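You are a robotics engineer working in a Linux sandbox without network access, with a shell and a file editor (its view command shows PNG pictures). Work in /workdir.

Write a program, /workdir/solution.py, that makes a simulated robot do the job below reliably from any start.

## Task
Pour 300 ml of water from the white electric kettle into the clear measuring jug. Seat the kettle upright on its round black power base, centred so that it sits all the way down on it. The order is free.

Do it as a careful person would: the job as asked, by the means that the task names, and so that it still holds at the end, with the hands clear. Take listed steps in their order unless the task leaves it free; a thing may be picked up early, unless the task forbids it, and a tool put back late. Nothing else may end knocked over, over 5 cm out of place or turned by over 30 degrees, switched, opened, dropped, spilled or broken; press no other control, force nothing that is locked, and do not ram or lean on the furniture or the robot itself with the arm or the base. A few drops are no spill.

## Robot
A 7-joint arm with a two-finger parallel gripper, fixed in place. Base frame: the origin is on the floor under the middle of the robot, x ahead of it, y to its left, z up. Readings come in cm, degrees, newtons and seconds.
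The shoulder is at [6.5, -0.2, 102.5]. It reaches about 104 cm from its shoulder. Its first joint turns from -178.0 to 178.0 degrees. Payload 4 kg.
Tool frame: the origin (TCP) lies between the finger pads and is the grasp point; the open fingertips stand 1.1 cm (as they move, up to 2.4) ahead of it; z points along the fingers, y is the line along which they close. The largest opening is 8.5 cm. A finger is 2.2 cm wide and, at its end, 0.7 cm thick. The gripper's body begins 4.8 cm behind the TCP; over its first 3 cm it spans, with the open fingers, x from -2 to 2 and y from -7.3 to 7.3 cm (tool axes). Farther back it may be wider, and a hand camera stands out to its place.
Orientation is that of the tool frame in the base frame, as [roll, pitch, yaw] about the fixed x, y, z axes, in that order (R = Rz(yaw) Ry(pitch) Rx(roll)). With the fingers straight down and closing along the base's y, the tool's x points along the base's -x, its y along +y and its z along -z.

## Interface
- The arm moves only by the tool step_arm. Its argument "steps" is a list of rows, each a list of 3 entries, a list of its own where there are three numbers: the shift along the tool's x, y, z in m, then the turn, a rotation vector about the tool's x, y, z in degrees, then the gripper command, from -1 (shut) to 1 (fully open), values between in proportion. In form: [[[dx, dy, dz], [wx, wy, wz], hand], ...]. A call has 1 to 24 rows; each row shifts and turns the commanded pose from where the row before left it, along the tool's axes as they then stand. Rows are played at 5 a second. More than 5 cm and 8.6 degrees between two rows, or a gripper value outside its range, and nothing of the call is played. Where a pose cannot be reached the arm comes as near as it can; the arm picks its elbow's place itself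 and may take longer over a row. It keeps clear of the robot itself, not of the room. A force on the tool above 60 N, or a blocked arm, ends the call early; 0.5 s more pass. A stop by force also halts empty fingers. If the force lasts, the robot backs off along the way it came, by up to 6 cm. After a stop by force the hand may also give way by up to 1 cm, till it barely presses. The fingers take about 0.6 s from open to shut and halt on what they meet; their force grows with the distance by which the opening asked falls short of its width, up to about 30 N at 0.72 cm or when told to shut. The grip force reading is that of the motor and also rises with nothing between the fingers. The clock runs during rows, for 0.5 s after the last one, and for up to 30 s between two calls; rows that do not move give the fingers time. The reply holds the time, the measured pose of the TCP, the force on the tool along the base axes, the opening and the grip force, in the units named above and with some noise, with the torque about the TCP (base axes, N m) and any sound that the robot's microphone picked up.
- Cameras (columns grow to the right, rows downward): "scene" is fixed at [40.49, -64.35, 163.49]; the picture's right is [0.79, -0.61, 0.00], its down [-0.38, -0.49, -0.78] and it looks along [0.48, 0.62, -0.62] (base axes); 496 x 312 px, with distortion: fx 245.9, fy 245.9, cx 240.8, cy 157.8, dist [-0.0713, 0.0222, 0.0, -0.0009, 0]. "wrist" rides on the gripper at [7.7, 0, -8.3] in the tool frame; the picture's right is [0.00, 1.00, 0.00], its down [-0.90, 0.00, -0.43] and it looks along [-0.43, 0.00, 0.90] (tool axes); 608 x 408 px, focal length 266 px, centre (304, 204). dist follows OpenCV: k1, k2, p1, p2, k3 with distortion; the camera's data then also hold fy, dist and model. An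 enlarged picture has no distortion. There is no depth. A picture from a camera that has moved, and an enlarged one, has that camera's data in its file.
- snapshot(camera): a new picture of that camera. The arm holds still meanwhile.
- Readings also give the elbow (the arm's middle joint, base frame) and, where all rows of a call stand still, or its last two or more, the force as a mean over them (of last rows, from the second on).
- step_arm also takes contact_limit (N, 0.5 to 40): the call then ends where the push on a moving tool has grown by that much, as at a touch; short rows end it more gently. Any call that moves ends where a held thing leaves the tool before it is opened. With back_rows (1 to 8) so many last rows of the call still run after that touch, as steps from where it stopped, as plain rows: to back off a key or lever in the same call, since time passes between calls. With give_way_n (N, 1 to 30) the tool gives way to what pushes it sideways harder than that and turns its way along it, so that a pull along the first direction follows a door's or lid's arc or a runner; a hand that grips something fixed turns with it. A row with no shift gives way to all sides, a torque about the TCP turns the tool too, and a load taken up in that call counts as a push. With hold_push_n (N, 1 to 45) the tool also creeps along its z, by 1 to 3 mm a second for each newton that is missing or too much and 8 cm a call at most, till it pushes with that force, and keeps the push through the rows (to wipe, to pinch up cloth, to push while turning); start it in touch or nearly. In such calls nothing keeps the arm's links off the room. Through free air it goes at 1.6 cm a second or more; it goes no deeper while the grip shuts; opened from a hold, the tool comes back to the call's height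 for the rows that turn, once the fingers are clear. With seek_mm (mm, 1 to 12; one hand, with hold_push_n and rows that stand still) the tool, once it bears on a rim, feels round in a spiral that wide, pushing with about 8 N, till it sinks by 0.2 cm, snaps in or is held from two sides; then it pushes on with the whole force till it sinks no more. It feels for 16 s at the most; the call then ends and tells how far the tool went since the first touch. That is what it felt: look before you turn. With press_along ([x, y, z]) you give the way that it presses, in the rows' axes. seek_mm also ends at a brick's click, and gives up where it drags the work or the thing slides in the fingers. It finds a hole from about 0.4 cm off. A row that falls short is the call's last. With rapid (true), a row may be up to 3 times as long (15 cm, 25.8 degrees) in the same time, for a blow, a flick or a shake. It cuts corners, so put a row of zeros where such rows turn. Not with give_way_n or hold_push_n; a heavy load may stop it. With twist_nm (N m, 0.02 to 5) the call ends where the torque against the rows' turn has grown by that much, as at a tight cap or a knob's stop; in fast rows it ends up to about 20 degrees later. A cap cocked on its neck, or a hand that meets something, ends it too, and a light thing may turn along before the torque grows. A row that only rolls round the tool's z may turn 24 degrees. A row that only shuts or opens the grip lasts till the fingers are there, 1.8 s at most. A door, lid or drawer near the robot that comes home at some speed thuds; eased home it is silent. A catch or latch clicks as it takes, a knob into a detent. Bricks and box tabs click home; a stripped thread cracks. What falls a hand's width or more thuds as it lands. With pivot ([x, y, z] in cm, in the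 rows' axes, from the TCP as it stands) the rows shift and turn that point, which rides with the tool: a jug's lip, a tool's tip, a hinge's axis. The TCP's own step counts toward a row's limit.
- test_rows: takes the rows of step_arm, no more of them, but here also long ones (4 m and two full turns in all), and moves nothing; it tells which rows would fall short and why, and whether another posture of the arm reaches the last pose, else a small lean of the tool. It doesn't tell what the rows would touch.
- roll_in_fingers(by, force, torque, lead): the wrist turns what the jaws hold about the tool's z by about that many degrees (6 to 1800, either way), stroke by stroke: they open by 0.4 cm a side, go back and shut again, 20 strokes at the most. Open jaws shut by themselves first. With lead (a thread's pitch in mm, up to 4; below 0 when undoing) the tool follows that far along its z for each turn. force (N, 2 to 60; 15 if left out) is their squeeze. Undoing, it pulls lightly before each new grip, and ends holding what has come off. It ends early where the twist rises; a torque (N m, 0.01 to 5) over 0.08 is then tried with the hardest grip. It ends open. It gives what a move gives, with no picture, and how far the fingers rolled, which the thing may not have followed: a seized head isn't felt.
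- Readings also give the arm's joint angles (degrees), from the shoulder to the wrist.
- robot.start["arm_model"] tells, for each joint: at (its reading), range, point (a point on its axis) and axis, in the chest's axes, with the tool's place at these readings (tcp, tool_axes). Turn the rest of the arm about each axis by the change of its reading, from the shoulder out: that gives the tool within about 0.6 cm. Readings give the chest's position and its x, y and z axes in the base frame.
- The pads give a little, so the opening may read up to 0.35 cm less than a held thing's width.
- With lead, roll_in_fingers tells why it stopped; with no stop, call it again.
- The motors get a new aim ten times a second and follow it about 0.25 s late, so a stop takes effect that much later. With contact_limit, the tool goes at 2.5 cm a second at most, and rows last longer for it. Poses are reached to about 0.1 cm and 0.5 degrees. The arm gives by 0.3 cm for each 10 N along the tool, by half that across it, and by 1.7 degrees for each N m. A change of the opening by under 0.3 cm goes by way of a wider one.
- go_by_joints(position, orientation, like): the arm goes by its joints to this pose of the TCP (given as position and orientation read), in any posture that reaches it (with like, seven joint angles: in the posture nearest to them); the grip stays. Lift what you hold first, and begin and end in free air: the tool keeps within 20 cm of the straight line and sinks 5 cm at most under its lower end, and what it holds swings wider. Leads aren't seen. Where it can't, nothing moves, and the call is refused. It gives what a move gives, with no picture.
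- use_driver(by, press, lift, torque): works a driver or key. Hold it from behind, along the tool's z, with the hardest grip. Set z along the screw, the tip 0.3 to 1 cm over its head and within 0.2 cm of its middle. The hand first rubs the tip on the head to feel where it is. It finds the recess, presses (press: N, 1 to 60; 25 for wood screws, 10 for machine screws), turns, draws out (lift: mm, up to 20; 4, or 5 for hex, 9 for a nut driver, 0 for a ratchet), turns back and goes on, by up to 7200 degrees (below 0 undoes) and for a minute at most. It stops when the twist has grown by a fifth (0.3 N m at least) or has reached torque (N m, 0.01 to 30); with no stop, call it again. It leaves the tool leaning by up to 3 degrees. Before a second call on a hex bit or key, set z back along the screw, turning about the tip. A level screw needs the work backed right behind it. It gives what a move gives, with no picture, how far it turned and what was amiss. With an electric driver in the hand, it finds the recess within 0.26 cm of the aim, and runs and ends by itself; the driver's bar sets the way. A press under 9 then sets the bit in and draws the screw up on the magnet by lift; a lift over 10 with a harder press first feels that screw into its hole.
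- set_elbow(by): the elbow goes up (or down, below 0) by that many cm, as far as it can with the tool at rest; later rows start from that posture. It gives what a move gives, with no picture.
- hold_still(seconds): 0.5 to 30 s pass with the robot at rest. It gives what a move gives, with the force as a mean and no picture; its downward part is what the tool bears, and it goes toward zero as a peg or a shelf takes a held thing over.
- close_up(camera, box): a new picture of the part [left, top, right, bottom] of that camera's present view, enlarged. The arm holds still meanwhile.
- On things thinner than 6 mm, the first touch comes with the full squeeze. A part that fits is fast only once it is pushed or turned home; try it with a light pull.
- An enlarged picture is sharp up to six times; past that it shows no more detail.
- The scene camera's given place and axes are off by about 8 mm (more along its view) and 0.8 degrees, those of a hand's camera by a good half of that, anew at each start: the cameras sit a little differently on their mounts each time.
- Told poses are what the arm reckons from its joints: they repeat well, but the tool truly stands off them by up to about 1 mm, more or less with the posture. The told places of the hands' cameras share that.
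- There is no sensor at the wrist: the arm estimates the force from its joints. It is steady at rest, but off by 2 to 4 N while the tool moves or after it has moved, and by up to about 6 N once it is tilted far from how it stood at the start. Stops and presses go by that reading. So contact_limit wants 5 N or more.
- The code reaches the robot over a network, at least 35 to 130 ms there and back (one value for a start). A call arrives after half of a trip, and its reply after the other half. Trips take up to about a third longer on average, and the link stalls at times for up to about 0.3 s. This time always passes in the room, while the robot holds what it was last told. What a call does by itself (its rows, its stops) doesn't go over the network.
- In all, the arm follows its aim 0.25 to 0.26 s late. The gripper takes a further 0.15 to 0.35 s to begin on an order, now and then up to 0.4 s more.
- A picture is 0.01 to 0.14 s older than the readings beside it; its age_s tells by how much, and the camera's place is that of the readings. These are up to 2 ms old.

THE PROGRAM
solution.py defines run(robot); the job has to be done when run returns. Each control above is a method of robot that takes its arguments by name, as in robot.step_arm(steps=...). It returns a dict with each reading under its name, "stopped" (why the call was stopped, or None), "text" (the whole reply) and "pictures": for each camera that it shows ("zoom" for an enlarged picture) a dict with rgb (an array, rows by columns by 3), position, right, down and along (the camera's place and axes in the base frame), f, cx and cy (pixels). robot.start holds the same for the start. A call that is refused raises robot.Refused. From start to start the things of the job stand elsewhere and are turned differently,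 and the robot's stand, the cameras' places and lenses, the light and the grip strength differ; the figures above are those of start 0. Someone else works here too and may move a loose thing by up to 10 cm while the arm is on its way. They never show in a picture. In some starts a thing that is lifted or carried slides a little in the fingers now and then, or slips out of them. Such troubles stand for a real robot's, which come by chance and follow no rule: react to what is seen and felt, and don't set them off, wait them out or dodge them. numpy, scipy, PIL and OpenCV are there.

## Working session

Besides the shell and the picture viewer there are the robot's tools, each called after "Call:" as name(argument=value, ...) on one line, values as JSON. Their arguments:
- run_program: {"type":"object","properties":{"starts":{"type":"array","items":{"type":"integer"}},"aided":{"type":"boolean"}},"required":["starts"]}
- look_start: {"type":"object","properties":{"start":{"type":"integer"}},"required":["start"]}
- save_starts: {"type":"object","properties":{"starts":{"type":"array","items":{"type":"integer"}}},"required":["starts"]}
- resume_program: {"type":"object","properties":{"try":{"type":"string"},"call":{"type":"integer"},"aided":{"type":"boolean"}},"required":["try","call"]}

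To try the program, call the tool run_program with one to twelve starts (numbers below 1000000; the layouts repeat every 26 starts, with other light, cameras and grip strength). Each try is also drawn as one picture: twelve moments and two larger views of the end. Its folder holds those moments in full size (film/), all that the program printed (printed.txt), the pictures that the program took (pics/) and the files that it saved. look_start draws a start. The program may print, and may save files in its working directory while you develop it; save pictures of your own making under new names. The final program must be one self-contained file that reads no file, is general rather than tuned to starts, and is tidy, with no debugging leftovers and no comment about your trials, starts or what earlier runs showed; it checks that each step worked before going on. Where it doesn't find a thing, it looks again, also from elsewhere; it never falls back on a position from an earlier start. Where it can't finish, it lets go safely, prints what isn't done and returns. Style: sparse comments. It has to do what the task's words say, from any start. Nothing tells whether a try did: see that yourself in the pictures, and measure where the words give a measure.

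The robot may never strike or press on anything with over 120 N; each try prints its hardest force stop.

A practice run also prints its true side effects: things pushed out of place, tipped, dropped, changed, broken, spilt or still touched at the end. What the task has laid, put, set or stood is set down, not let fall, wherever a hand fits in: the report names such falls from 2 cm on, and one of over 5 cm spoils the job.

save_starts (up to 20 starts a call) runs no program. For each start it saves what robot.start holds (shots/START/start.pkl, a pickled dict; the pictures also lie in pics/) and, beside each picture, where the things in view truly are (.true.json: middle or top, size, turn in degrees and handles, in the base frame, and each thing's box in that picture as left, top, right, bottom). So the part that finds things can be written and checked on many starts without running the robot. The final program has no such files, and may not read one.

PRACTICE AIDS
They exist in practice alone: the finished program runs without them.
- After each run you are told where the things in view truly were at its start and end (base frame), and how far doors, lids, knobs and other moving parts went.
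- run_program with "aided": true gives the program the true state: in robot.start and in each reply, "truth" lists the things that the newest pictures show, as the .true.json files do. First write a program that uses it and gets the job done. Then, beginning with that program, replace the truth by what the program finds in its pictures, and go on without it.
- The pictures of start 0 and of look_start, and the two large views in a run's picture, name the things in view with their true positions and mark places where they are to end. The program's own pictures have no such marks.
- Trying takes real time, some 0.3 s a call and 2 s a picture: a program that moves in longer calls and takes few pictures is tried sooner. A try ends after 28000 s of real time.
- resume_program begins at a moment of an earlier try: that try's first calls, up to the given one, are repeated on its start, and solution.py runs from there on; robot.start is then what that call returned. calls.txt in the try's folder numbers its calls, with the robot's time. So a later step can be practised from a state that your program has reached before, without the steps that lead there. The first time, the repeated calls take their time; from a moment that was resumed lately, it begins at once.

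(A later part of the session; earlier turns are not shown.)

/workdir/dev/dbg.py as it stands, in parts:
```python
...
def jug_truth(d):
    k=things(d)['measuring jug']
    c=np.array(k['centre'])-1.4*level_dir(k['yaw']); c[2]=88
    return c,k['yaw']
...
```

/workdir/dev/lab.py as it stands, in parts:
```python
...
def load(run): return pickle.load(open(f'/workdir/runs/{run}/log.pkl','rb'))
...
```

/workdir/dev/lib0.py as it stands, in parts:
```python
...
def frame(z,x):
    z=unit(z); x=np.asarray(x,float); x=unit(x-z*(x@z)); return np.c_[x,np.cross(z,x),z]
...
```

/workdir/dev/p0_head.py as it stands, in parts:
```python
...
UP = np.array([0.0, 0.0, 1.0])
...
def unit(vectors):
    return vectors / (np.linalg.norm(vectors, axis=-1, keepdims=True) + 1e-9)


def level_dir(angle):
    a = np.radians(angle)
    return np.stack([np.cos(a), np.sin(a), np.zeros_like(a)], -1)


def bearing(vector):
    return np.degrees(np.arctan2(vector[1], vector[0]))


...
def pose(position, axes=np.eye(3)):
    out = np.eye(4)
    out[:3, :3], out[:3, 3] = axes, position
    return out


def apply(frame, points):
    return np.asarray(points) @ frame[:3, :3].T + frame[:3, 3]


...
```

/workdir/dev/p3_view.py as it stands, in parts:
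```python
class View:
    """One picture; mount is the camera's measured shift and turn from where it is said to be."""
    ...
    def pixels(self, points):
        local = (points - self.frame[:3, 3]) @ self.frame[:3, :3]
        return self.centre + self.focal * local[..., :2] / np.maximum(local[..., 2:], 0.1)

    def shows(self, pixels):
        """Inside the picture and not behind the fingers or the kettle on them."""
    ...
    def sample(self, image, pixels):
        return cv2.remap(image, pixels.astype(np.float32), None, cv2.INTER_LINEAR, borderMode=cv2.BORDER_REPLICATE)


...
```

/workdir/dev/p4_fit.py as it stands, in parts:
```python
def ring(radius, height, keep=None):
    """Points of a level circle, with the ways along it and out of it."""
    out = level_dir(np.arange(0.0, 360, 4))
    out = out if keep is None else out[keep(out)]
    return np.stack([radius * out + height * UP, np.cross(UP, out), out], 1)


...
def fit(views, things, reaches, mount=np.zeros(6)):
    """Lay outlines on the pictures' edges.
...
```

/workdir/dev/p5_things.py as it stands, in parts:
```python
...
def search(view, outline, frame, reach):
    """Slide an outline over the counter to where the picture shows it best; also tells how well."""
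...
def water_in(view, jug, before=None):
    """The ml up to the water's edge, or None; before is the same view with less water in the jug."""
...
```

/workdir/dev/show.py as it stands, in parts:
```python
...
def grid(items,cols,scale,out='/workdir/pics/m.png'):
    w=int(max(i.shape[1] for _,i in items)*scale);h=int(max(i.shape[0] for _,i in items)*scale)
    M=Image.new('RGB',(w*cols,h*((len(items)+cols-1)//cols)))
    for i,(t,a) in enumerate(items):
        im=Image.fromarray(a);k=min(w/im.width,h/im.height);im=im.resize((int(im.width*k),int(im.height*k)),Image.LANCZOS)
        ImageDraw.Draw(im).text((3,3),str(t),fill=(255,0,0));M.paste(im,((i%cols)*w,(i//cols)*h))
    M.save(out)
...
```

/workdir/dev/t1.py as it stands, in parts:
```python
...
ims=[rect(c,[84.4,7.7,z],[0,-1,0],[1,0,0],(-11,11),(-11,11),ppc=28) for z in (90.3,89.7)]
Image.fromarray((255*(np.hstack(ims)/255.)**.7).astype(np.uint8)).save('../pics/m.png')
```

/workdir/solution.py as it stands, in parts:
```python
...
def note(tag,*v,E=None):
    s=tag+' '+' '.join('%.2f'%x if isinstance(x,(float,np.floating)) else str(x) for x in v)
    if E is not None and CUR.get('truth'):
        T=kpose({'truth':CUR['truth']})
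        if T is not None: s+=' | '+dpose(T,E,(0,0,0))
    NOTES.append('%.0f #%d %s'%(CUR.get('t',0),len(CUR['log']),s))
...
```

```bash
cd /workdir/dev; cat > fin.sh <<'E'
#!/bin/sh
cd /workdir/dev; cat p0_head.py p1_kin.py p2_arm.py p3_view.py p4_fit.py p5_things.py p6_tall.py p7_plan.py p8_job.py | grep -v '^ *note(' > ../solution.py; python3 -m py_compile ../solution.py
E
chmod +x fin.sh; cat t36.py; cat lab.py; cat show.py; cat sm.py; cat t27.py; ls ../runs | tail -30; nproc; free -g
```

```text
exec(open('lab.py').read()); import sys
it=[]
for run in sys.argv[1:]:
    L=load(run); job=pickle.load(open(f'../runs/{run}/job.pkl','rb'))
    S=[e for e in L if e[0].startswith('Zzoom/glimpse/pour') or e[0].startswith('Zglimpse/pour')][-4:]
    for e in S:
        v=View(e[1],False,job['scene_mount']); j,sc=search(v,jug_outline,pose(job['jug']),3); j=fit([v],[(jug_outline,j,[.5,.5,.3,.3,.3,0])],(.8,.4,.2,.15))[0][0]
        w=water_in(v,j); im=e[1]['rgb'].copy(); px=v.pixels(apply(j,np.r_[ring(6,14.4)[:,0],ring(5,0)[:,0]])); lo=np.maximum(px.min(0)-8,0).astype(int); hi=(px.max(0)+8).astype(int)
        it.append(('%s %s'%(run[9:],w and round(w)),im[lo[1]:hi[1],lo[0]:hi[0]]))
grid(it,8,0.85)
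import pickle,glob,time,json,numpy as np
for f in ('p0_head','p1_kin','p2_arm','p3_view','dbg'): exec(open(f'/workdir/dev/{f}.py').read())
from show import grid
np.set_printoptions(precision=2,suppress=True,linewidth=170)
def load(run): return pickle.load(open(f'/workdir/runs/{run}/log.pkl','rb'))
def alltruth(L):
    out={}
    for e in L:
        for k,v in things({'truth':e[5]}).items(): out.setdefault(k,{}).update(v)
    return {'truth':list(out.values())}
SURV=['019_start%d'%s for s in (38,45,46,49,6,15,10,1)]
exec(open('/workdir/dev/p4_fit.py').read())
from scipy.interpolate import CubicSpline
def draw(view,items,box=None,k=3):
    im=cv2.resize((255*(view.rgb/255.)**0.7).astype(np.uint8),None,fx=k,fy=k,interpolation=cv2.INTER_CUBIC); P=[]
    for outline,frame in items:
        m,_=outline(apply(np.linalg.inv(frame),view.frame[:3,3])); px=(view.pixels(apply(frame,m[:,0]))+.5)*k-.5; P.append(px)
        for p in px:
            if np.abs(p).max()<1e4: cv2.circle(im,(int(p[0]*8),int(p[1]*8)),8,(255,0,0),-1,cv2.LINE_AA,3)
    P=np.concatenate(P); lo=np.maximum(P.min(0)-20*k,0).astype(int); hi=(P.max(0)+20*k).astype(int)
    return im[lo[1]:hi[1],lo[0]:hi[0]]
def ktrue(tr):
    c,yaw=kettle_truth(tr); T=kpose(tr)
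    if T is not None: c=np.r_[T[:2,3],88]; yaw=bearing(T[:3,0])
    return pose(c,turn(yaw*UP))
exec(open('/workdir/dev/p5_things.py').read())
exec(open('/workdir/dev/p6_tall.py').read())
def topmap(V,posts,extra=()):
    P=np.dstack([GRID,np.full(GRID.shape[:2],88.)]); acc=[]
    for v in V:
        px=v.pixels(P); im=v.sample(v.rgb,px).astype(float); im[~v.shows(px)]=np.nan; acc.append(im)
    import warnings; warnings.simplefilter('ignore')
    im=np.nan_to_num(np.nanmedian(acc,0)).astype(np.uint8); im=cv2.resize(im,None,fx=1.5,fy=1.5)
    f=lambda p:(int((p[0]-5)/CELL*1.5),int((p[1]+80)/CELL*1.5))
    for p in posts: cv2.circle(im,f(p),2,(0,160,0) if p[2]<97 else (0,0,255) if p[2]<103 else (255,0,0),-1)
    for a,b,c in extra: cv2.line(im,f(a),f(b),c,2)
    return np.ascontiguousarray(im.transpose(1,0,2)[::-1,::-1])
exec(open('/workdir/dev/p7_plan.py').read())
import pickle,sys,numpy as np
from PIL import Image,ImageDraw
def grid(items,cols,scale,out='/workdir/pics/m.png'):
    w=int(max(i.shape[1] for _,i in items)*scale);h=int(max(i.shape[0] for _,i in items)*scale)
    M=Image.new('RGB',(w*cols,h*((len(items)+cols-1)//cols)))
    for i,(t,a) in enumerate(items):
        im=Image.fromarray(a);k=min(w/im.width,h/im.height);im=im.resize((int(im.width*k),int(im.height*k)),Image.LANCZOS)
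        ImageDraw.Draw(im).text((3,3),str(t),fill=(255,0,0));M.paste(im,((i%cols)*w,(i//cols)*h))
    M.save(out)
def logs(run): return {e[0]:e for e in pickle.load(open(f'/workdir/runs/{run}/log.pkl','rb'))}
import sys,glob,re
for d in sorted(glob.glob(f'/workdir/runs/{sys.argv[1]}_start*'),key=lambda d:int(d.split('start')[1])):
    try: N=open(d+'/notes.txt').read().split('\n')
    except: continue
    s=int(d.split('start')[1]); o=['%d(L%d)'%(s,s%26)]; reads=[]
    for l in N:
        w=l.split()
        if len(w)<3: continue
        t=w[2]
        if t=='read':
            if w[4]!='None': reads.append('%.1f:%.0f'%(float(w[3]),float(w[4])))
            if float(w[5])<.45: reads.append('(sc%s)'%w[5])
            continue
        if reads: o.append(' '.join(reads)); reads=[]
        if t=='see' and float(w[3])>.68 and float(w[4])<.6: continue
        if t=='held' and float(w[3])>.75 and float(w[4])<.9: continue
        if t in('pinch','slip') or (t=='down' and .1<float(w[3])<.7) or (t=='base' and float(w[3])>.6 and float(w[4])<.6) or (t=='wide' and float(w[4])>.5 and float(w[5])<.6): continue
        if t=='survey' and min(map(float,w[3:-1]))>.65 and float(w[-1])<1.5 or t=='jug' and float(w[3])>1.35: continue
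        o.append(' '.join(w[1:] if t not in('plan','seated') else w[2:]))
    print('; '.join(o+[' '.join(reads)]))
exec(open('lab.py').read()); import sys
for run in sys.argv[2:]:
    L=load(run); prev={}
    for i,e in enumerate(L):
        t=things({'truth':e[5]})
        for n in sys.argv[1].split(','):
            k=t.get(n)
            if k:
                s=' '.join(f'{a}={k[a]}' for a in ('centre','top','yaw','tilt') if a in k)
                if s!=prev.get(n): print(run[4:],i,e[0][:22],n,s); prev[n]=s
024_start10
024_start11
024_start12
024_start13
024_start2
024_start23
024_start3
024_start5
024_start6
024_start7
024_start8
024_start9
025_start12
026_start12
027_start12
028_start12
029_start12
030_start13
031_start14
031_start15
031_start16
031_start17
031_start18
031_start19
031_start20
031_start21
031_start22
031_start24
031_start25
031_start5
2
               total        used        free      shared  buff/cache   available
Mem:               3           0           3           0           0           3
Swap:              0           0           0
```

```bash
cd /workdir/dev; cat > t37.py <<'E'
exec(open('lab.py').read()); import sys
D={}
for run in sorted(glob.glob('../runs/031_*')):
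    run=run.split('/')[-1]
    L=load(run); job=pickle.load(open(f'../runs/{run}/job.pkl','rb'))
    S=[e for e in L if e[0].startswith('Zzoom/glimpse/pour') or e[0].startswith('Zglimpse/pour')]
    N=[l.split() for l in open(f'../runs/{run}/notes.txt') if ' read ' in l]
    out=[]
    for e,n in zip(S,N):
        v=View(e[1],False,job['scene_mount']); j,sc=search(v,jug_outline,pose(job['jug']),3); j=fit([v],[(jug_outline,j,[.5,.5,.3,.3,.3,0])],(.8,.4,.2,.15))[0][0]
        out.append((float(n[3]),e[1],job['scene_mount'],j))
    D[run]=out
    j=out[-1][3]; d=v.frame[:3,3]-j[:3,3]
    print(run,e[1]['rgb'].shape,'f %.0f'%e[1]['f'],'dist %.0f elev %.0f'%(np.linalg.norm(d),np.degrees(np.arcsin(unit(d)[2]))),[(o[0],(lambda w:w and round(w))(water_in(View(o[1],False,o[2]),o[3]))) for o in out])
pickle.dump(D,open('gauge.pkl','wb'))
E
python3 t37.py
```

```text
031_start14 (312, 496, 3) f 791 dist 82 elev 46 [(60.0, None), (65.0, None), (70.0, None), (75.0, 14), (80.0, 112), (85.0, 198), (87.84, 355)]
031_start15 (312, 496, 3) f 774 dist 73 elev 54 [(60.0, None), (65.0, None), (70.0, None), (75.0, 64), (80.0, 179), (83.35, 265), (84.33, 298)]
031_start16 (312, 496, 3) f 1285 dist 106 elev 45 [(60.0, None), (65.0, None), (70.0, None), (75.0, 52), (80.0, 214), (82.38, 265), (83.36, 314)]
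031_start17 (312, 496, 3) f 1161 dist 86 elev 57 [(60.0, None), (65.0, None), (70.0, None), (75.0, 53), (80.0, 178), (83.38, 258), (84.56, 293)]
031_start18 (312, 496, 3) f 1129 dist 90 elev 41 [(60.0, None), (65.0, None), (70.0, None), (75.0, 7), (80.0, 106), (85.0, 261), (86.08, 299)]
031_start19 (312, 496, 3) f 920 dist 72 elev 55 [(60.0, None), (65.0, None), (70.0, None), (75.0, 83), (80.0, 204), (82.67, 278), (83.29, 298)]
031_start20 (312, 496, 3) f 1297 dist 101 elev 48 [(60.0, None), (65.0, None), (70.0, None), (75.0, 19), (80.0, 133), (84.65, None)]
031_start21 (312, 496, 3) f 1166 dist 86 elev 59 [(60.0, None), (65.0, None), (70.0, None), (75.0, 38), (80.0, 144), (84.33, 258), (85.51, 291), (85.76, 317)]
031_start22 (312, 496, 3) f 1198 dist 99 elev 37 [(60.0, None), (65.0, None), (70.0, None), (75.0, 7), (80.0, 106), (85.0, 248), (86.44, 311)]
031_start24 (312, 496, 3) f 1275 dist 93 elev 39 [(60.0, None), (65.0, None), (70.0, None), (75.0, None), (80.0, 170), (83.6, 233), (85.47, 313)]
031_start25 (312, 496, 3) f 1341 dist 97 elev 36 [(60.0, None), (65.0, None), (70.0, None), (75.0, None), (80.0, 114), (85.0, 277), (85.65, 307)]
031_start5 (312, 496, 3) f 1314 dist 97 elev 49 [(60.0, None), (65.0, None), (70.0, None), (75.0, 44), (80.0, 161), (83.86, 260), (84.97, 295)]
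```

```bash
cd /workdir/dev; cat > t38.py <<'E'
exec(open('lab.py').read()); import sys
D=pickle.load(open('gauge.pkl','rb')); it=[]
for s in sys.argv[1:]:
    out=D['031_start'+s]
    for t,p,m,j in [out[0]]+out[-3:]:
        v=View(p,False,m); im=p['rgb'].copy(); px=v.pixels(apply(j,np.r_[ring(6,14.4)[:,0],ring(5,0)[:,0]])); lo=np.maximum(px.min(0)-8,0).astype(int); hi=(px.max(0)+8).astype(int)
        w=water_in(v,j); it.append(('%s %.1f %s'%(s,t,w and round(w)),im[lo[1]:hi[1],lo[0]:hi[0]]))
grid(it,4,1.5)
E
python3 t38.py 14 16 20 24
```

```text
(no output)
```

View /workdir/pics/m.png

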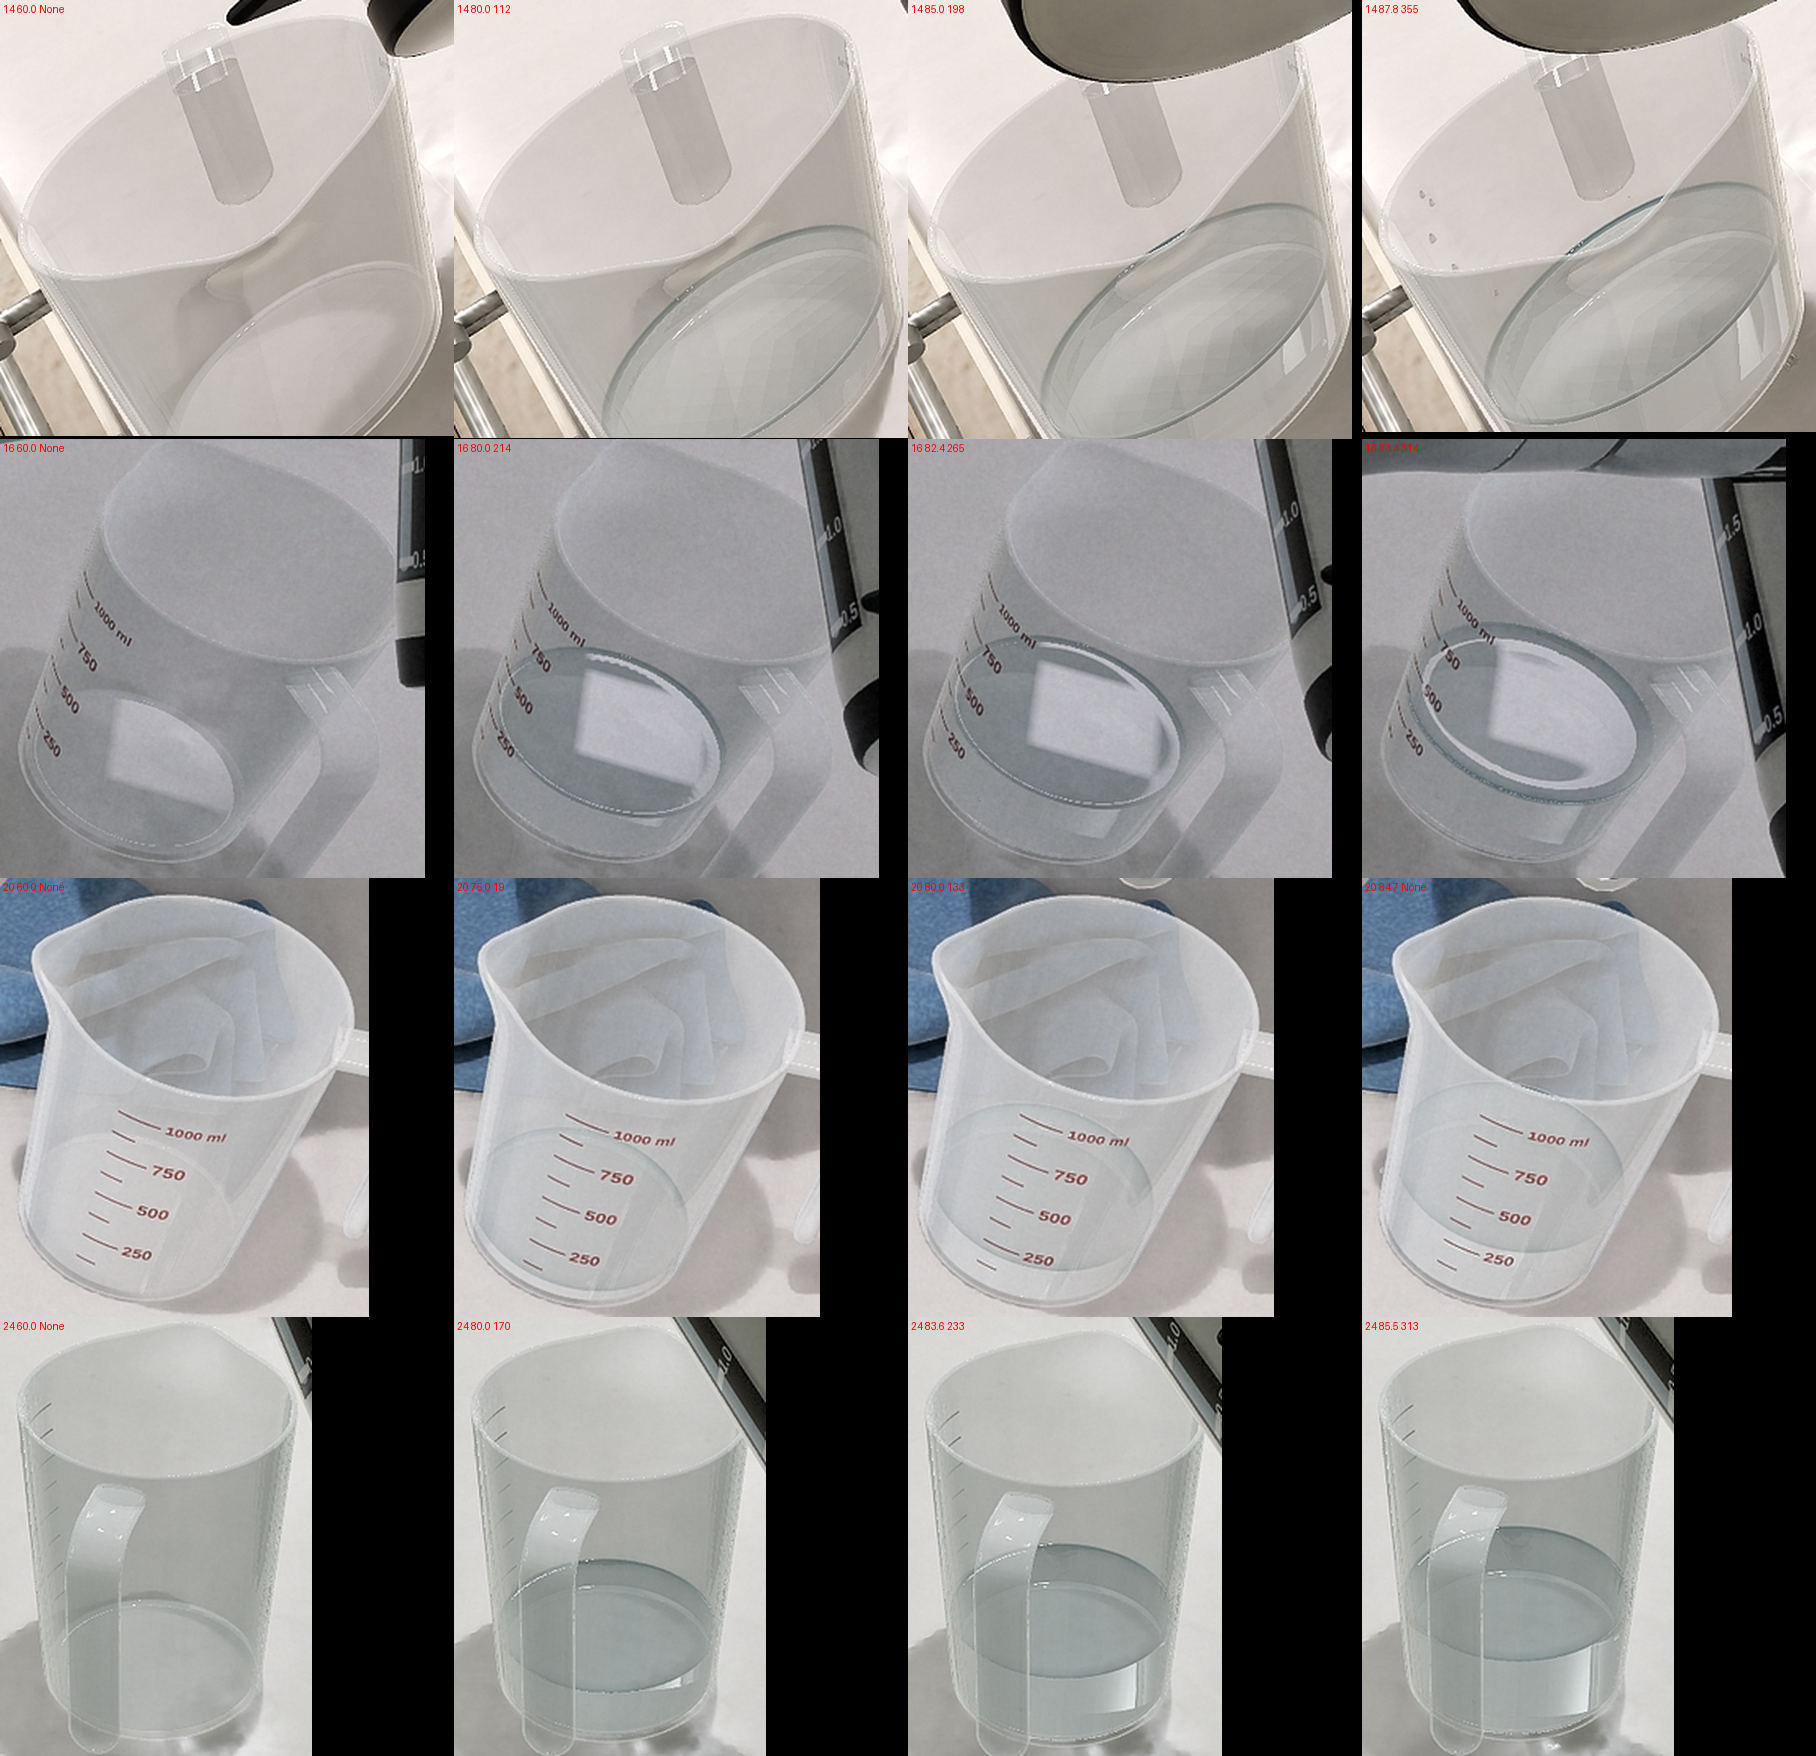

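```bash
cd /workdir/dev; cat > t39.py <<'E'
exec(open('lab.py').read()); import sys
D=pickle.load(open('gauge.pkl','rb')); it=[]
for run,out in D.items():
    t,p,m,j=out[-2]; v=View(p,False,m); px=v.pixels(apply(j,np.r_[ring(6,7)[:,0],ring(5,0)[:,0]])); lo=np.maximum(px.min(0)-8,0).astype(int); hi=(px.max(0)+8).astype(int)
    a=np.log(p['rgb']+8.); b=np.log(out[0][1]['rgb']+8.)
    for nm,x in (('R-B',(a[...,0]-.5*a[...,1]-.5*a[...,2])*2),('dR',(a-b)[...,0]),('dR-B',2*((a-b)[...,0]-.5*(a-b)[...,1]-.5*(a-b)[...,2]))):
        x=cv2.GaussianBlur(x,(0,0),.8)[lo[1]:hi[1],lo[0]:hi[0]]; x=x-np.median(x)
        it.append((run[9:]+' '+nm,np.clip(128+700*x,0,255).astype(np.uint8)[...,None].repeat(3,2)))
grid(it,6,1.3)
E
python3 t39.py
```

```text
(no output)
```

View /workdir/pics/m.png

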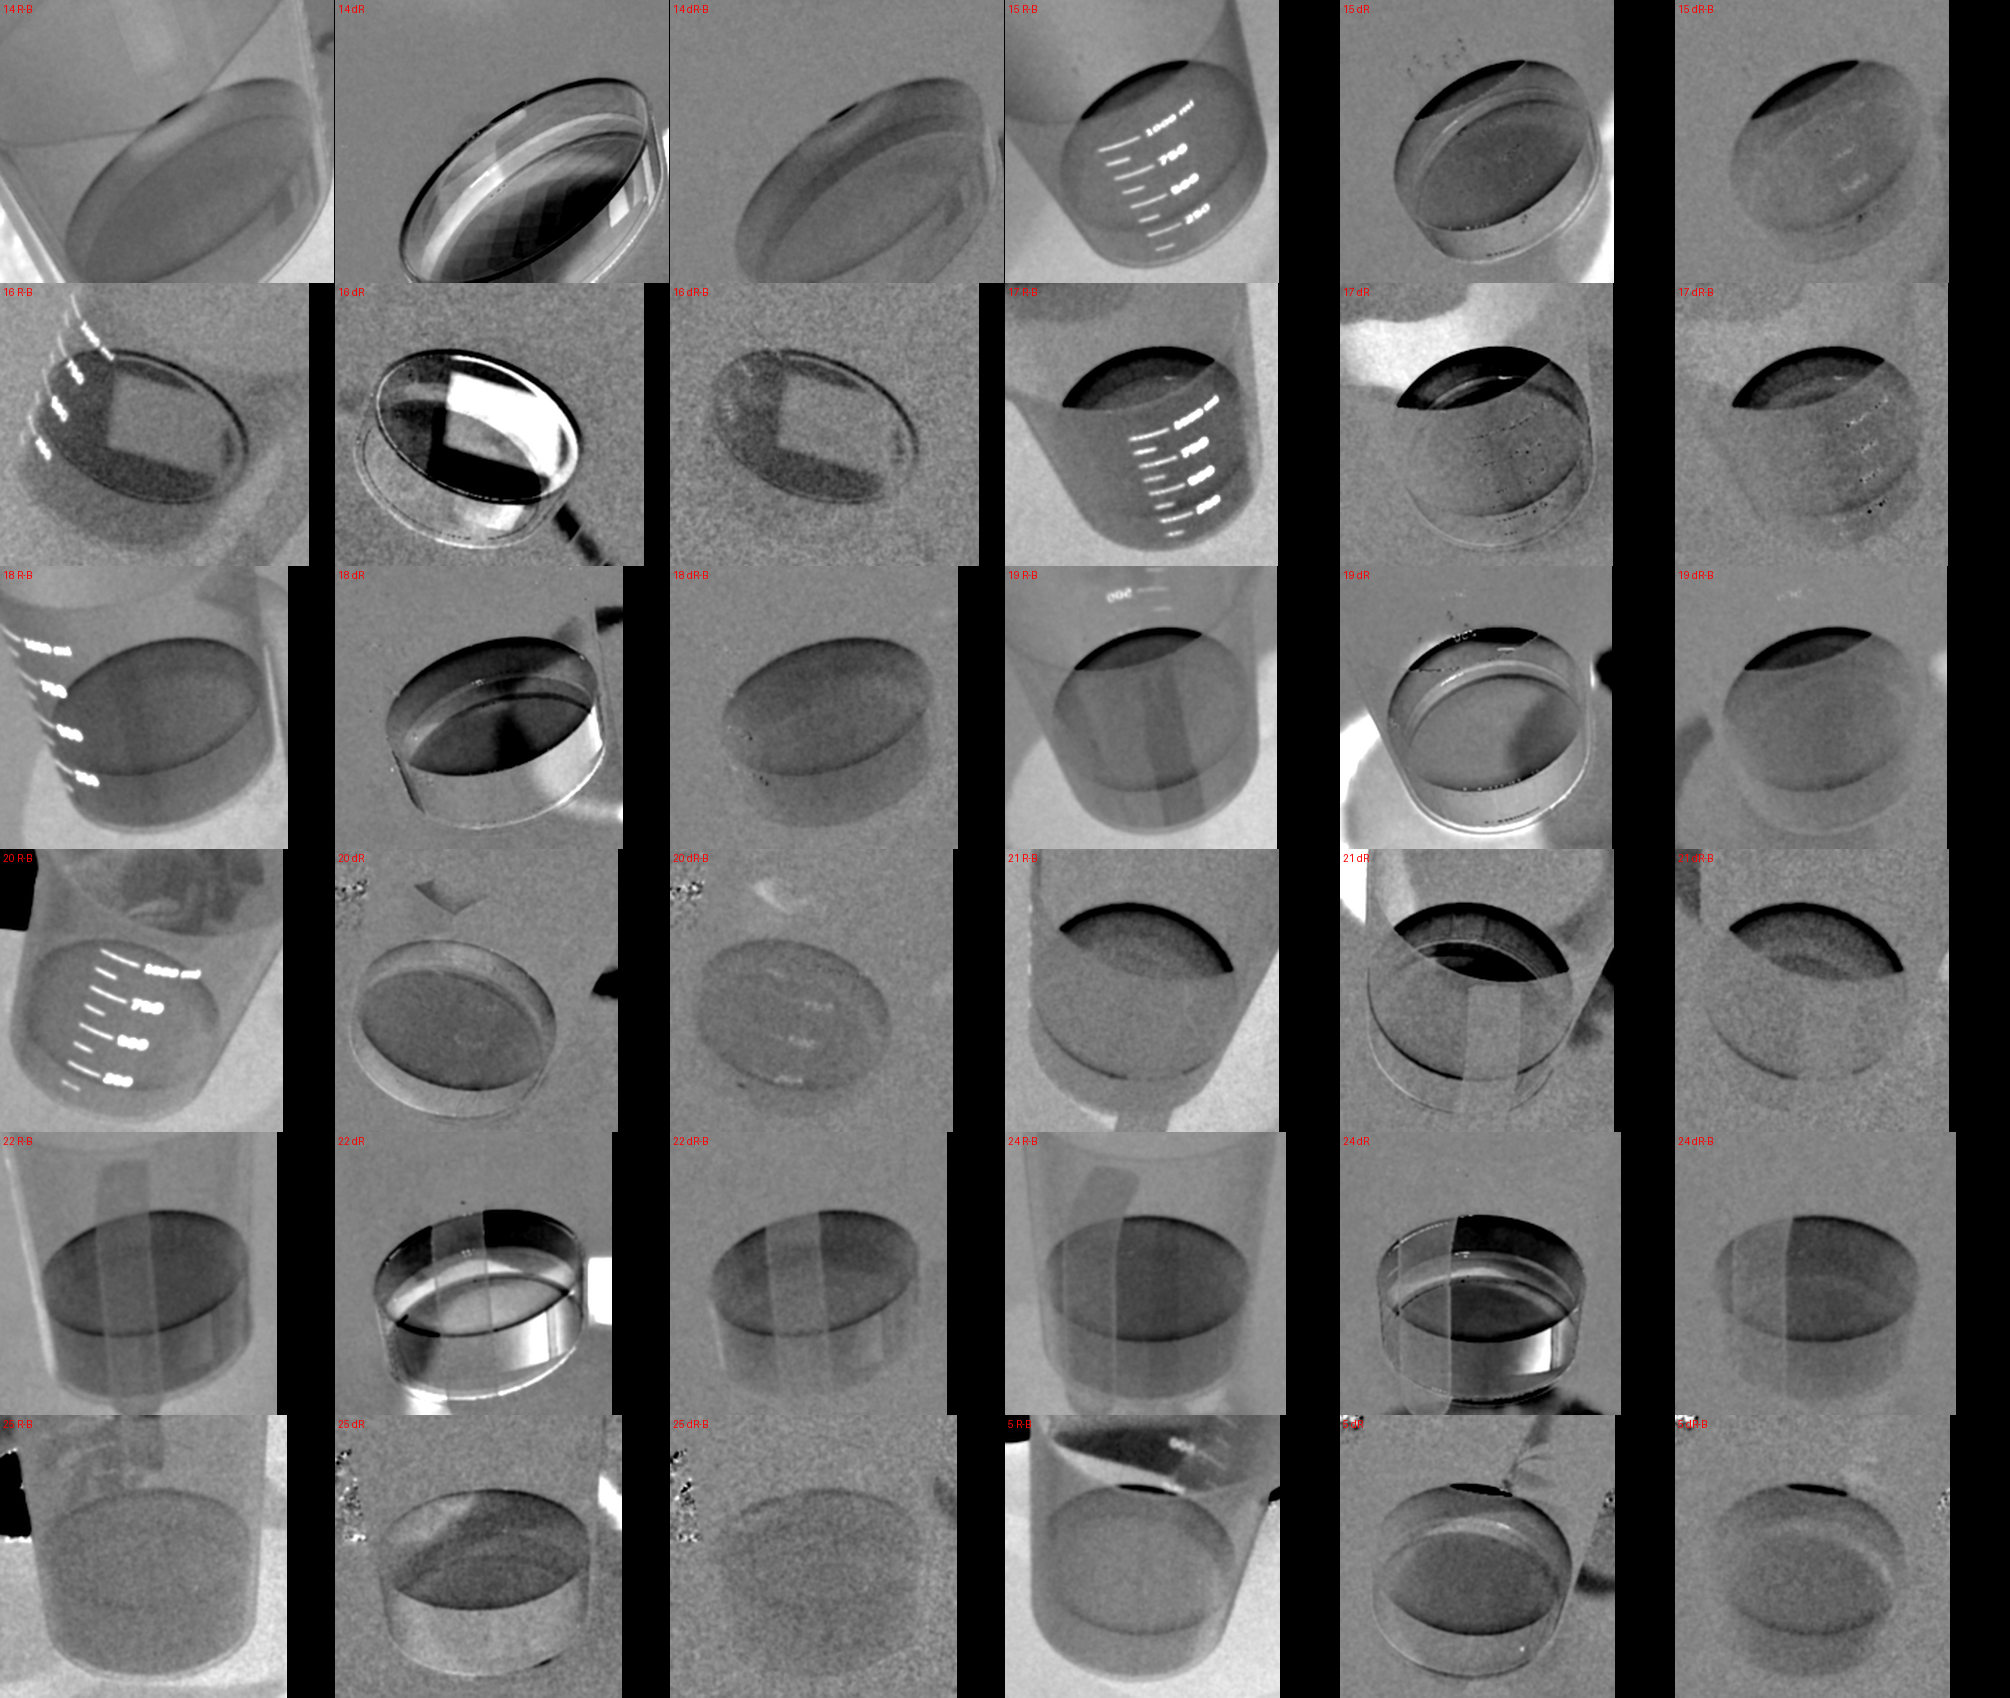

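```bash
cd /workdir/dev; cat > t40.py <<'E'
exec(open('lab.py').read()); import sys,os
it=[]
for s in sorted(int(x) for x in os.listdir('../shots')):
    st=pickle.load(open(f'../shots/{s}/start.pkl','rb')); tr=json.load(open(glob.glob(f'../shots/{s}/pics/*scene.true.json')[0]))
    tr=tr if isinstance(tr,list) else tr.get('things',tr)
    p=st['pictures']['scene']; v=View(p,False)
    try: c,_=jug_truth({'truth':tr})
    except Exception as e: print(s,'no jug in view'); continue
    P=c+ring(5,4.5)[:,0]; loc=apply(np.linalg.inv(v.frame),P); px=cv2.projectPoints(loc,np.zeros(3),np.zeros(3),v.lens,v.distortion)[0][:,0]
    m=min(px.min(),(np.array([496,312])-px).min()); d=v.frame[:3,3]-c
    print('%d(L%d) m%d el%d d%d'%(s,s%26,m,np.degrees(np.arcsin(unit(d)[2])),np.linalg.norm(d)),np.round(v.frame[:3,3]).astype(int),end='; ')
E
python3 t40.py
```

```text
0(L0) m68 el50 d97 [ 40 -64 163]; 1(L1) m140 el53 d93 [  5  49 163]; 2(L2) m129 el51 d75 [ 22  50 147]; 3(L3) m74 el41 d90 [ 23 -49 148]; 4(L4) m90 el58 d88 [ 40  50 163]; 5(L5) m138 el49 d98 [  5  49 163]; 6(L6) m105 el40 d91 [ 22  49 148]; 7(L7) m69 el42 d89 [ 40 -64 148]; 8(L8) m42 el40 d92 [ 40 -64 148]; 9(L9) m127 el43 d86 [ 22  64 147]; 10(L10) m102 el56 d90 [  5  49 163]; 11(L11) m96 el56 d90 [ 40  65 163]; 12(L12) m76 el42 d87 [ 40 -64 148]; 13(L13) m61 el43 d86 [ 39 -64 148]; 14(L14) m0 el45 d83 [ 23 -64 148]; 15(L15) m41 el52 d74 [ 23 -49 148]; 16(L16) m104 el45 d106 [ 22 -64 163]; 17(L17) m132 el57 d89 [ 22  49 163]; 18(L18) m98 el40 d91 [  6 -50 148]; 19(L19) m90 el54 d73 [ 22 -49 147]; 20(L20) m143 el47 d101 [ 40  64 163]; 21(L21) m134 el59 d87 [ 22  50 163]; 22(L22) m57 el37 d99 [ 40 -64 148]; 23(L23) m53 el55 d72 [  6 -64 148]; 24(L24) m116 el39 d94 [ 22 -64 148]; 25(L25) m116 el36 d99 [  5  64 148]; 26(L0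) m74 el51 d97 [ 40 -64 164]; 27(L1) m140 el49 d98 [ 40  64 163]; 28(L2) m40 el41 d90 [ 22 -64 148]; 29(L3) m46 el41 d90 [ 22 -49 148]; 30(L4) m78 el47 d80 [ 22 -49 148]; 31(L5) m118 el46 d82 [ 40 -64 147]; 32(L6) m33 el59 d68 [  6 -50 147]; 33(L7) m120 el52 d94 [  5  49 163]; 34(L8) m92 el39 d92 [ 40 -64 148]; 35(L9) m89 el47 d81 [ 23 -50 148]; 36(L10) m46 el42 d87 [ 40 -49 148]; 37(L11) m41 el37 d98 [ 40 -64 148]; 38(L12) m70 el50 d77 [ 40 -49 148]; 39(L13) m126 el50 d97 [ 40 -64 163]; 
```

```bash
cd /workdir/dev; cat > t41.py <<'E'
exec(open('lab.py').read()); import sys
import matplotlib; matplotlib.use('Agg'); import matplotlib.pyplot as plt
D=pickle.load(open('gauge.pkl','rb'))
H=np.arange(0.3,8,0.03)
def steps(view,jug):
    light=cv2.GaussianBlur(np.log(view.rgb+8.0).astype(np.float32),(0,0),.8)
    toward=bearing(apply(np.linalg.inv(jug),view.frame[:3,3])); h=H[:,None,None]
    out=level_dir(toward+np.r_[np.arange(120.,241,2),np.arange(-60.,61,2)])
    o,i=(view.pixels(apply(jug,(4.7+.072*h+by)*out+h*UP)) for by in(.1,-.1))
    return (view.sample(light,o)-view.sample(light,i))*view.shows(o)[...,None]
fig,ax=plt.subplots(12,3,figsize=(18,17))
for a,(run,out) in zip(ax,D.items()):
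    jug=out[0][3]; S0=steps(View(out[0][1],False,out[0][2]),jug)
    for b,(t,p,m,j) in zip(a,out[-3:]):
        S=steps(View(p,False,m),jug)
        for x,ls in (((S-S0)[...,0],'-'),(S[...,0]-S[...,2],':')):
            x=np.tanh(cv2.blur(x,(3,1))/(.02 if ls=='-' else .01)); b.plot(H,x[:,:61].mean(1),'r'+ls,H,x[:,61:].mean(1),'b'+ls,lw=1)
        b.set_ylim(-.3,1); b.text(6.5,.7,'%s %.1f'%(run[9:],t)); b.set_xlim(.3,8)
plt.tight_layout(pad=.2); plt.savefig('../pics/m.png',dpi=95)
E
python3 t41.py
```

```text
Traceback (most recent call last):
  File "/workdir/dev/t41.py", line 2, in <module>
    import matplotlib; matplotlib.use('Agg'); import matplotlib.pyplot as plt
    ^^^^^^^^^^^^^^^^^
ModuleNotFoundError: No module named 'matplotlib'
```

View /workdir/pics/m.png

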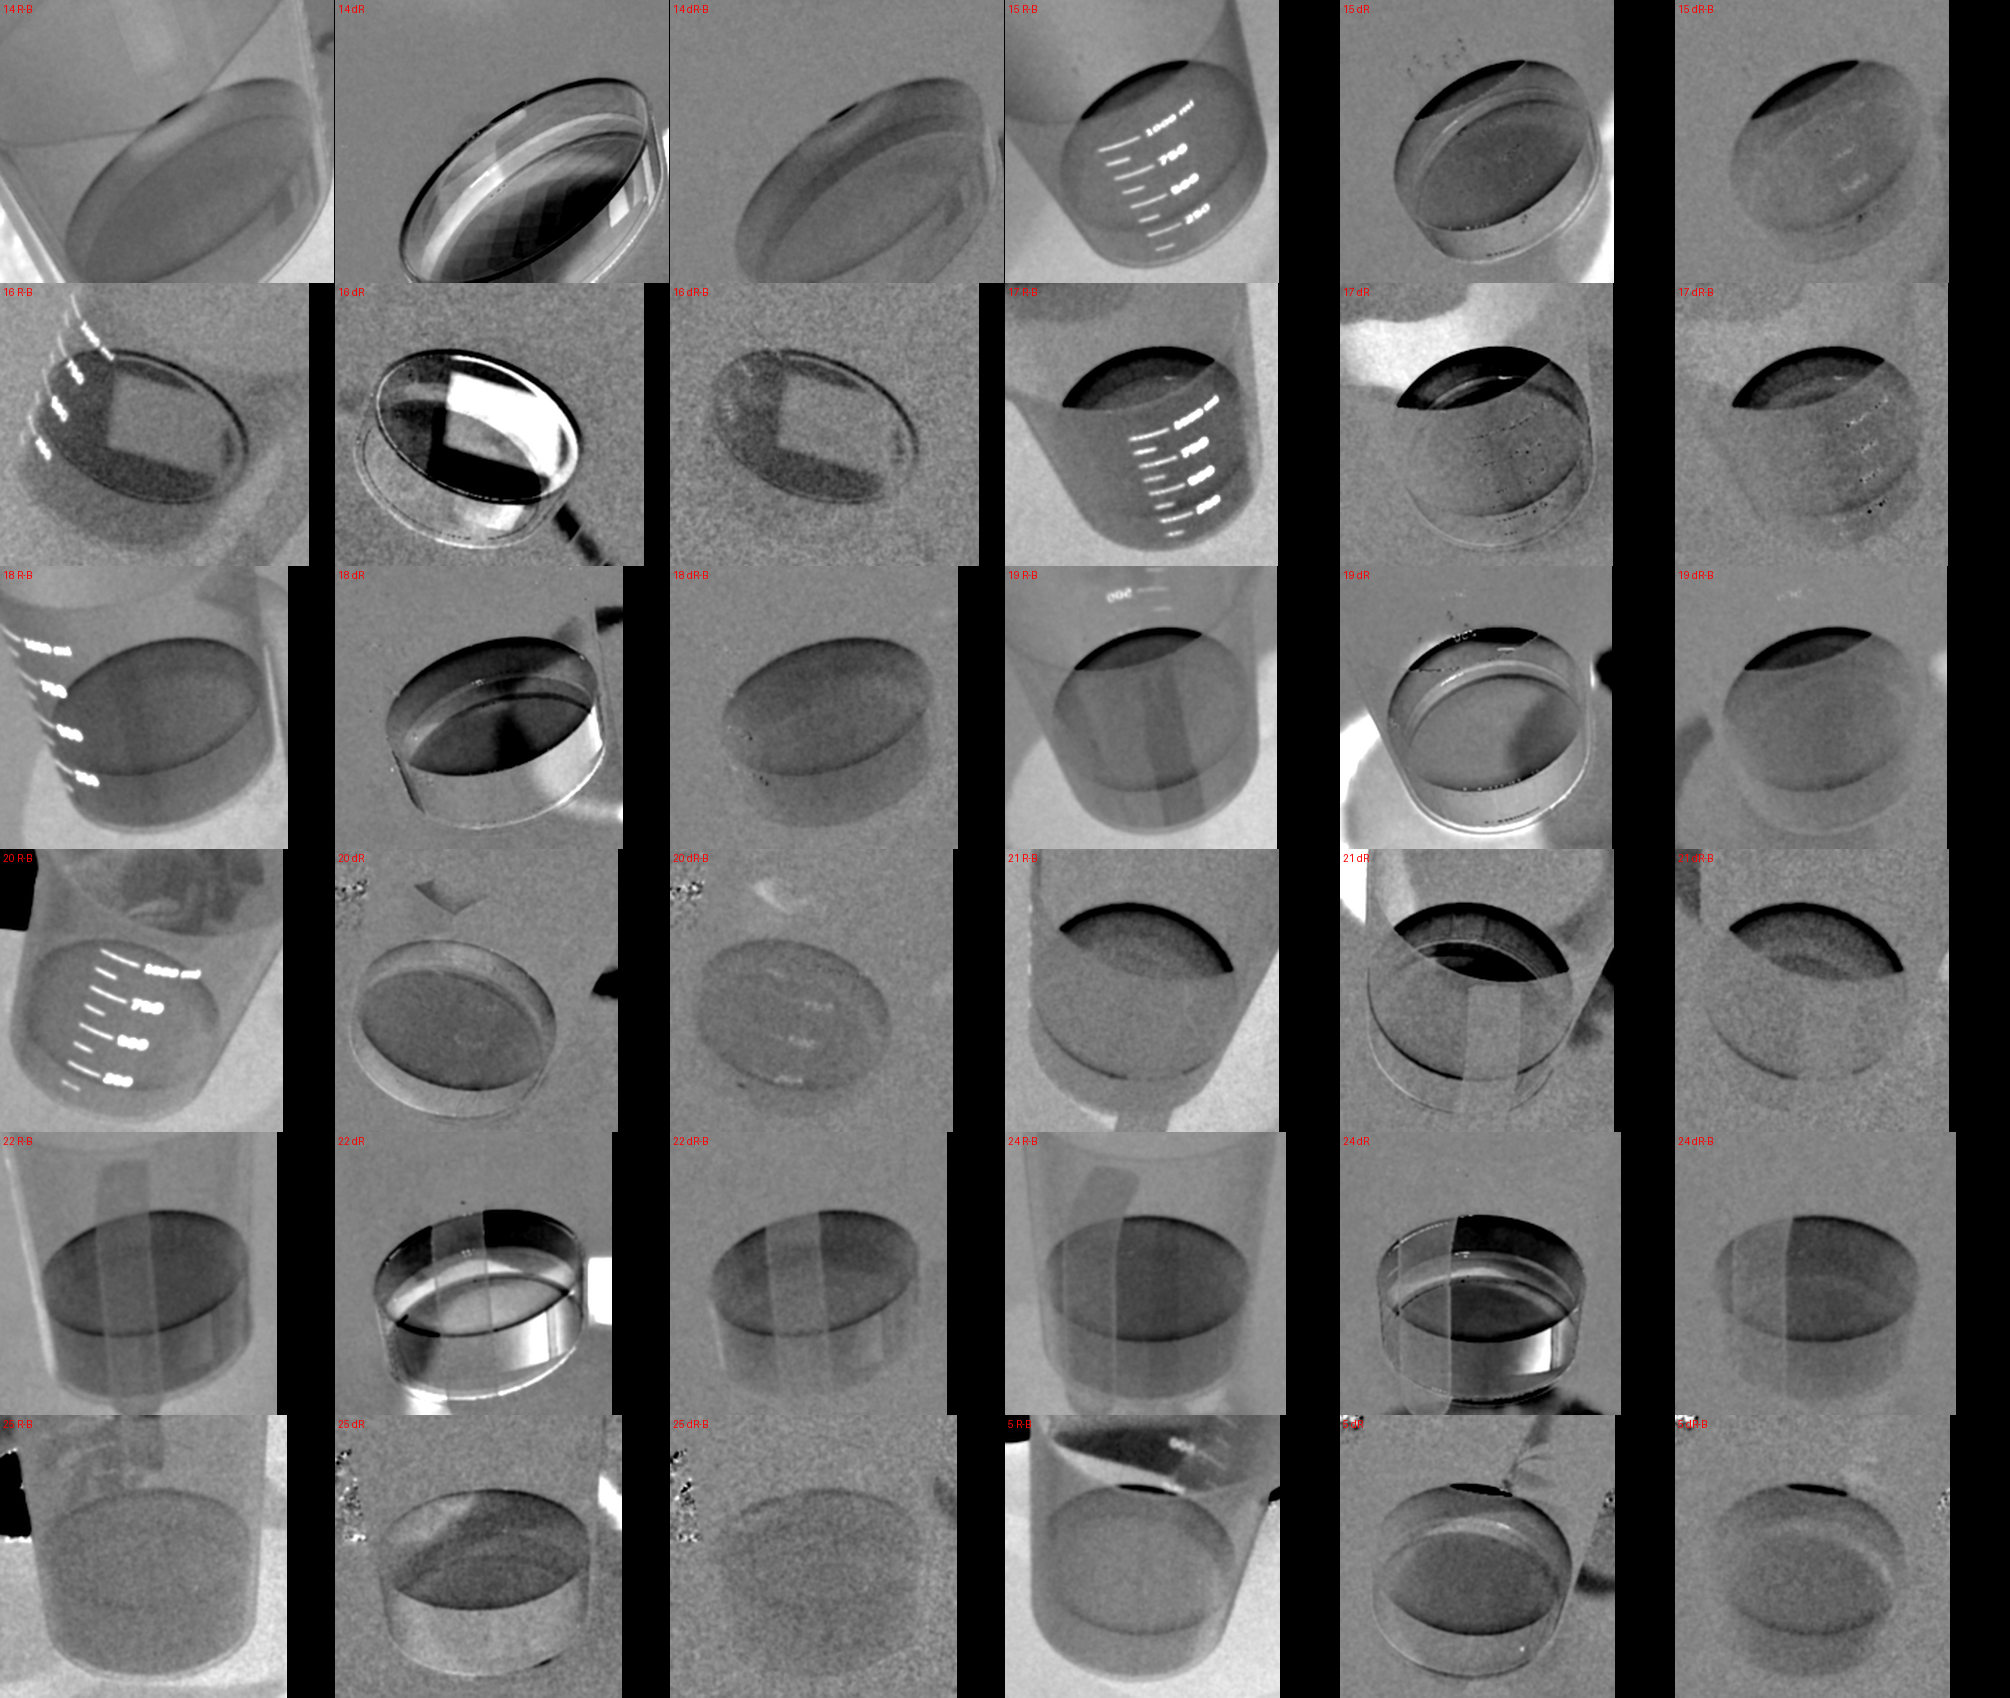

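```bash
cd /workdir/dev; cat > t41.py <<'E'
exec(open('lab.py').read()); import sys
D=pickle.load(open('gauge.pkl','rb'))
H=np.arange(0.3,8,0.03)
def steps(view,jug):
    light=cv2.GaussianBlur(np.log(view.rgb+8.0).astype(np.float32),(0,0),.8)
    toward=bearing(apply(np.linalg.inv(jug),view.frame[:3,3])); h=H[:,None,None]
    out=level_dir(toward+np.r_[np.arange(120.,241,2),np.arange(-60.,61,2)])
    o,i=(view.pixels(apply(jug,(4.7+.072*h+by)*out+h*UP)) for by in(.1,-.1))
    return (view.sample(light,o)-view.sample(light,i))*view.shows(o)[...,None]
it=[]
for run,out in D.items():
    jug=out[0][3]; S0=steps(View(out[0][1],False,out[0][2]),jug)
    for (t,p,m,j) in out[-3:]:
        S=steps(View(p,False,m),jug); im=np.full((100,460,3),255,np.uint8)
        for h in range(1,8): cv2.line(im,(int(h*57),0),(int(h*57),100),(225,225,225))
        for x,cs,sg in (((S-S0)[...,0],((255,0,0),(0,0,255)),.02),(S[...,0]-S[...,2],((255,170,0),(0,190,190)),.01)):
            x=np.tanh(cv2.blur(x,(3,1))/sg)
            for y,c in zip((x[:,:61].mean(1),x[:,61:].mean(1)),cs): cv2.polylines(im,[np.c_[H*57,80-78*y].astype(np.int32)],False,c,1,cv2.LINE_AA)
        it.append(('%s %.1f'%(run[9:],t),im))
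grid(it,3,1)
E
python3 t41.py
```

```text
(no output)
```

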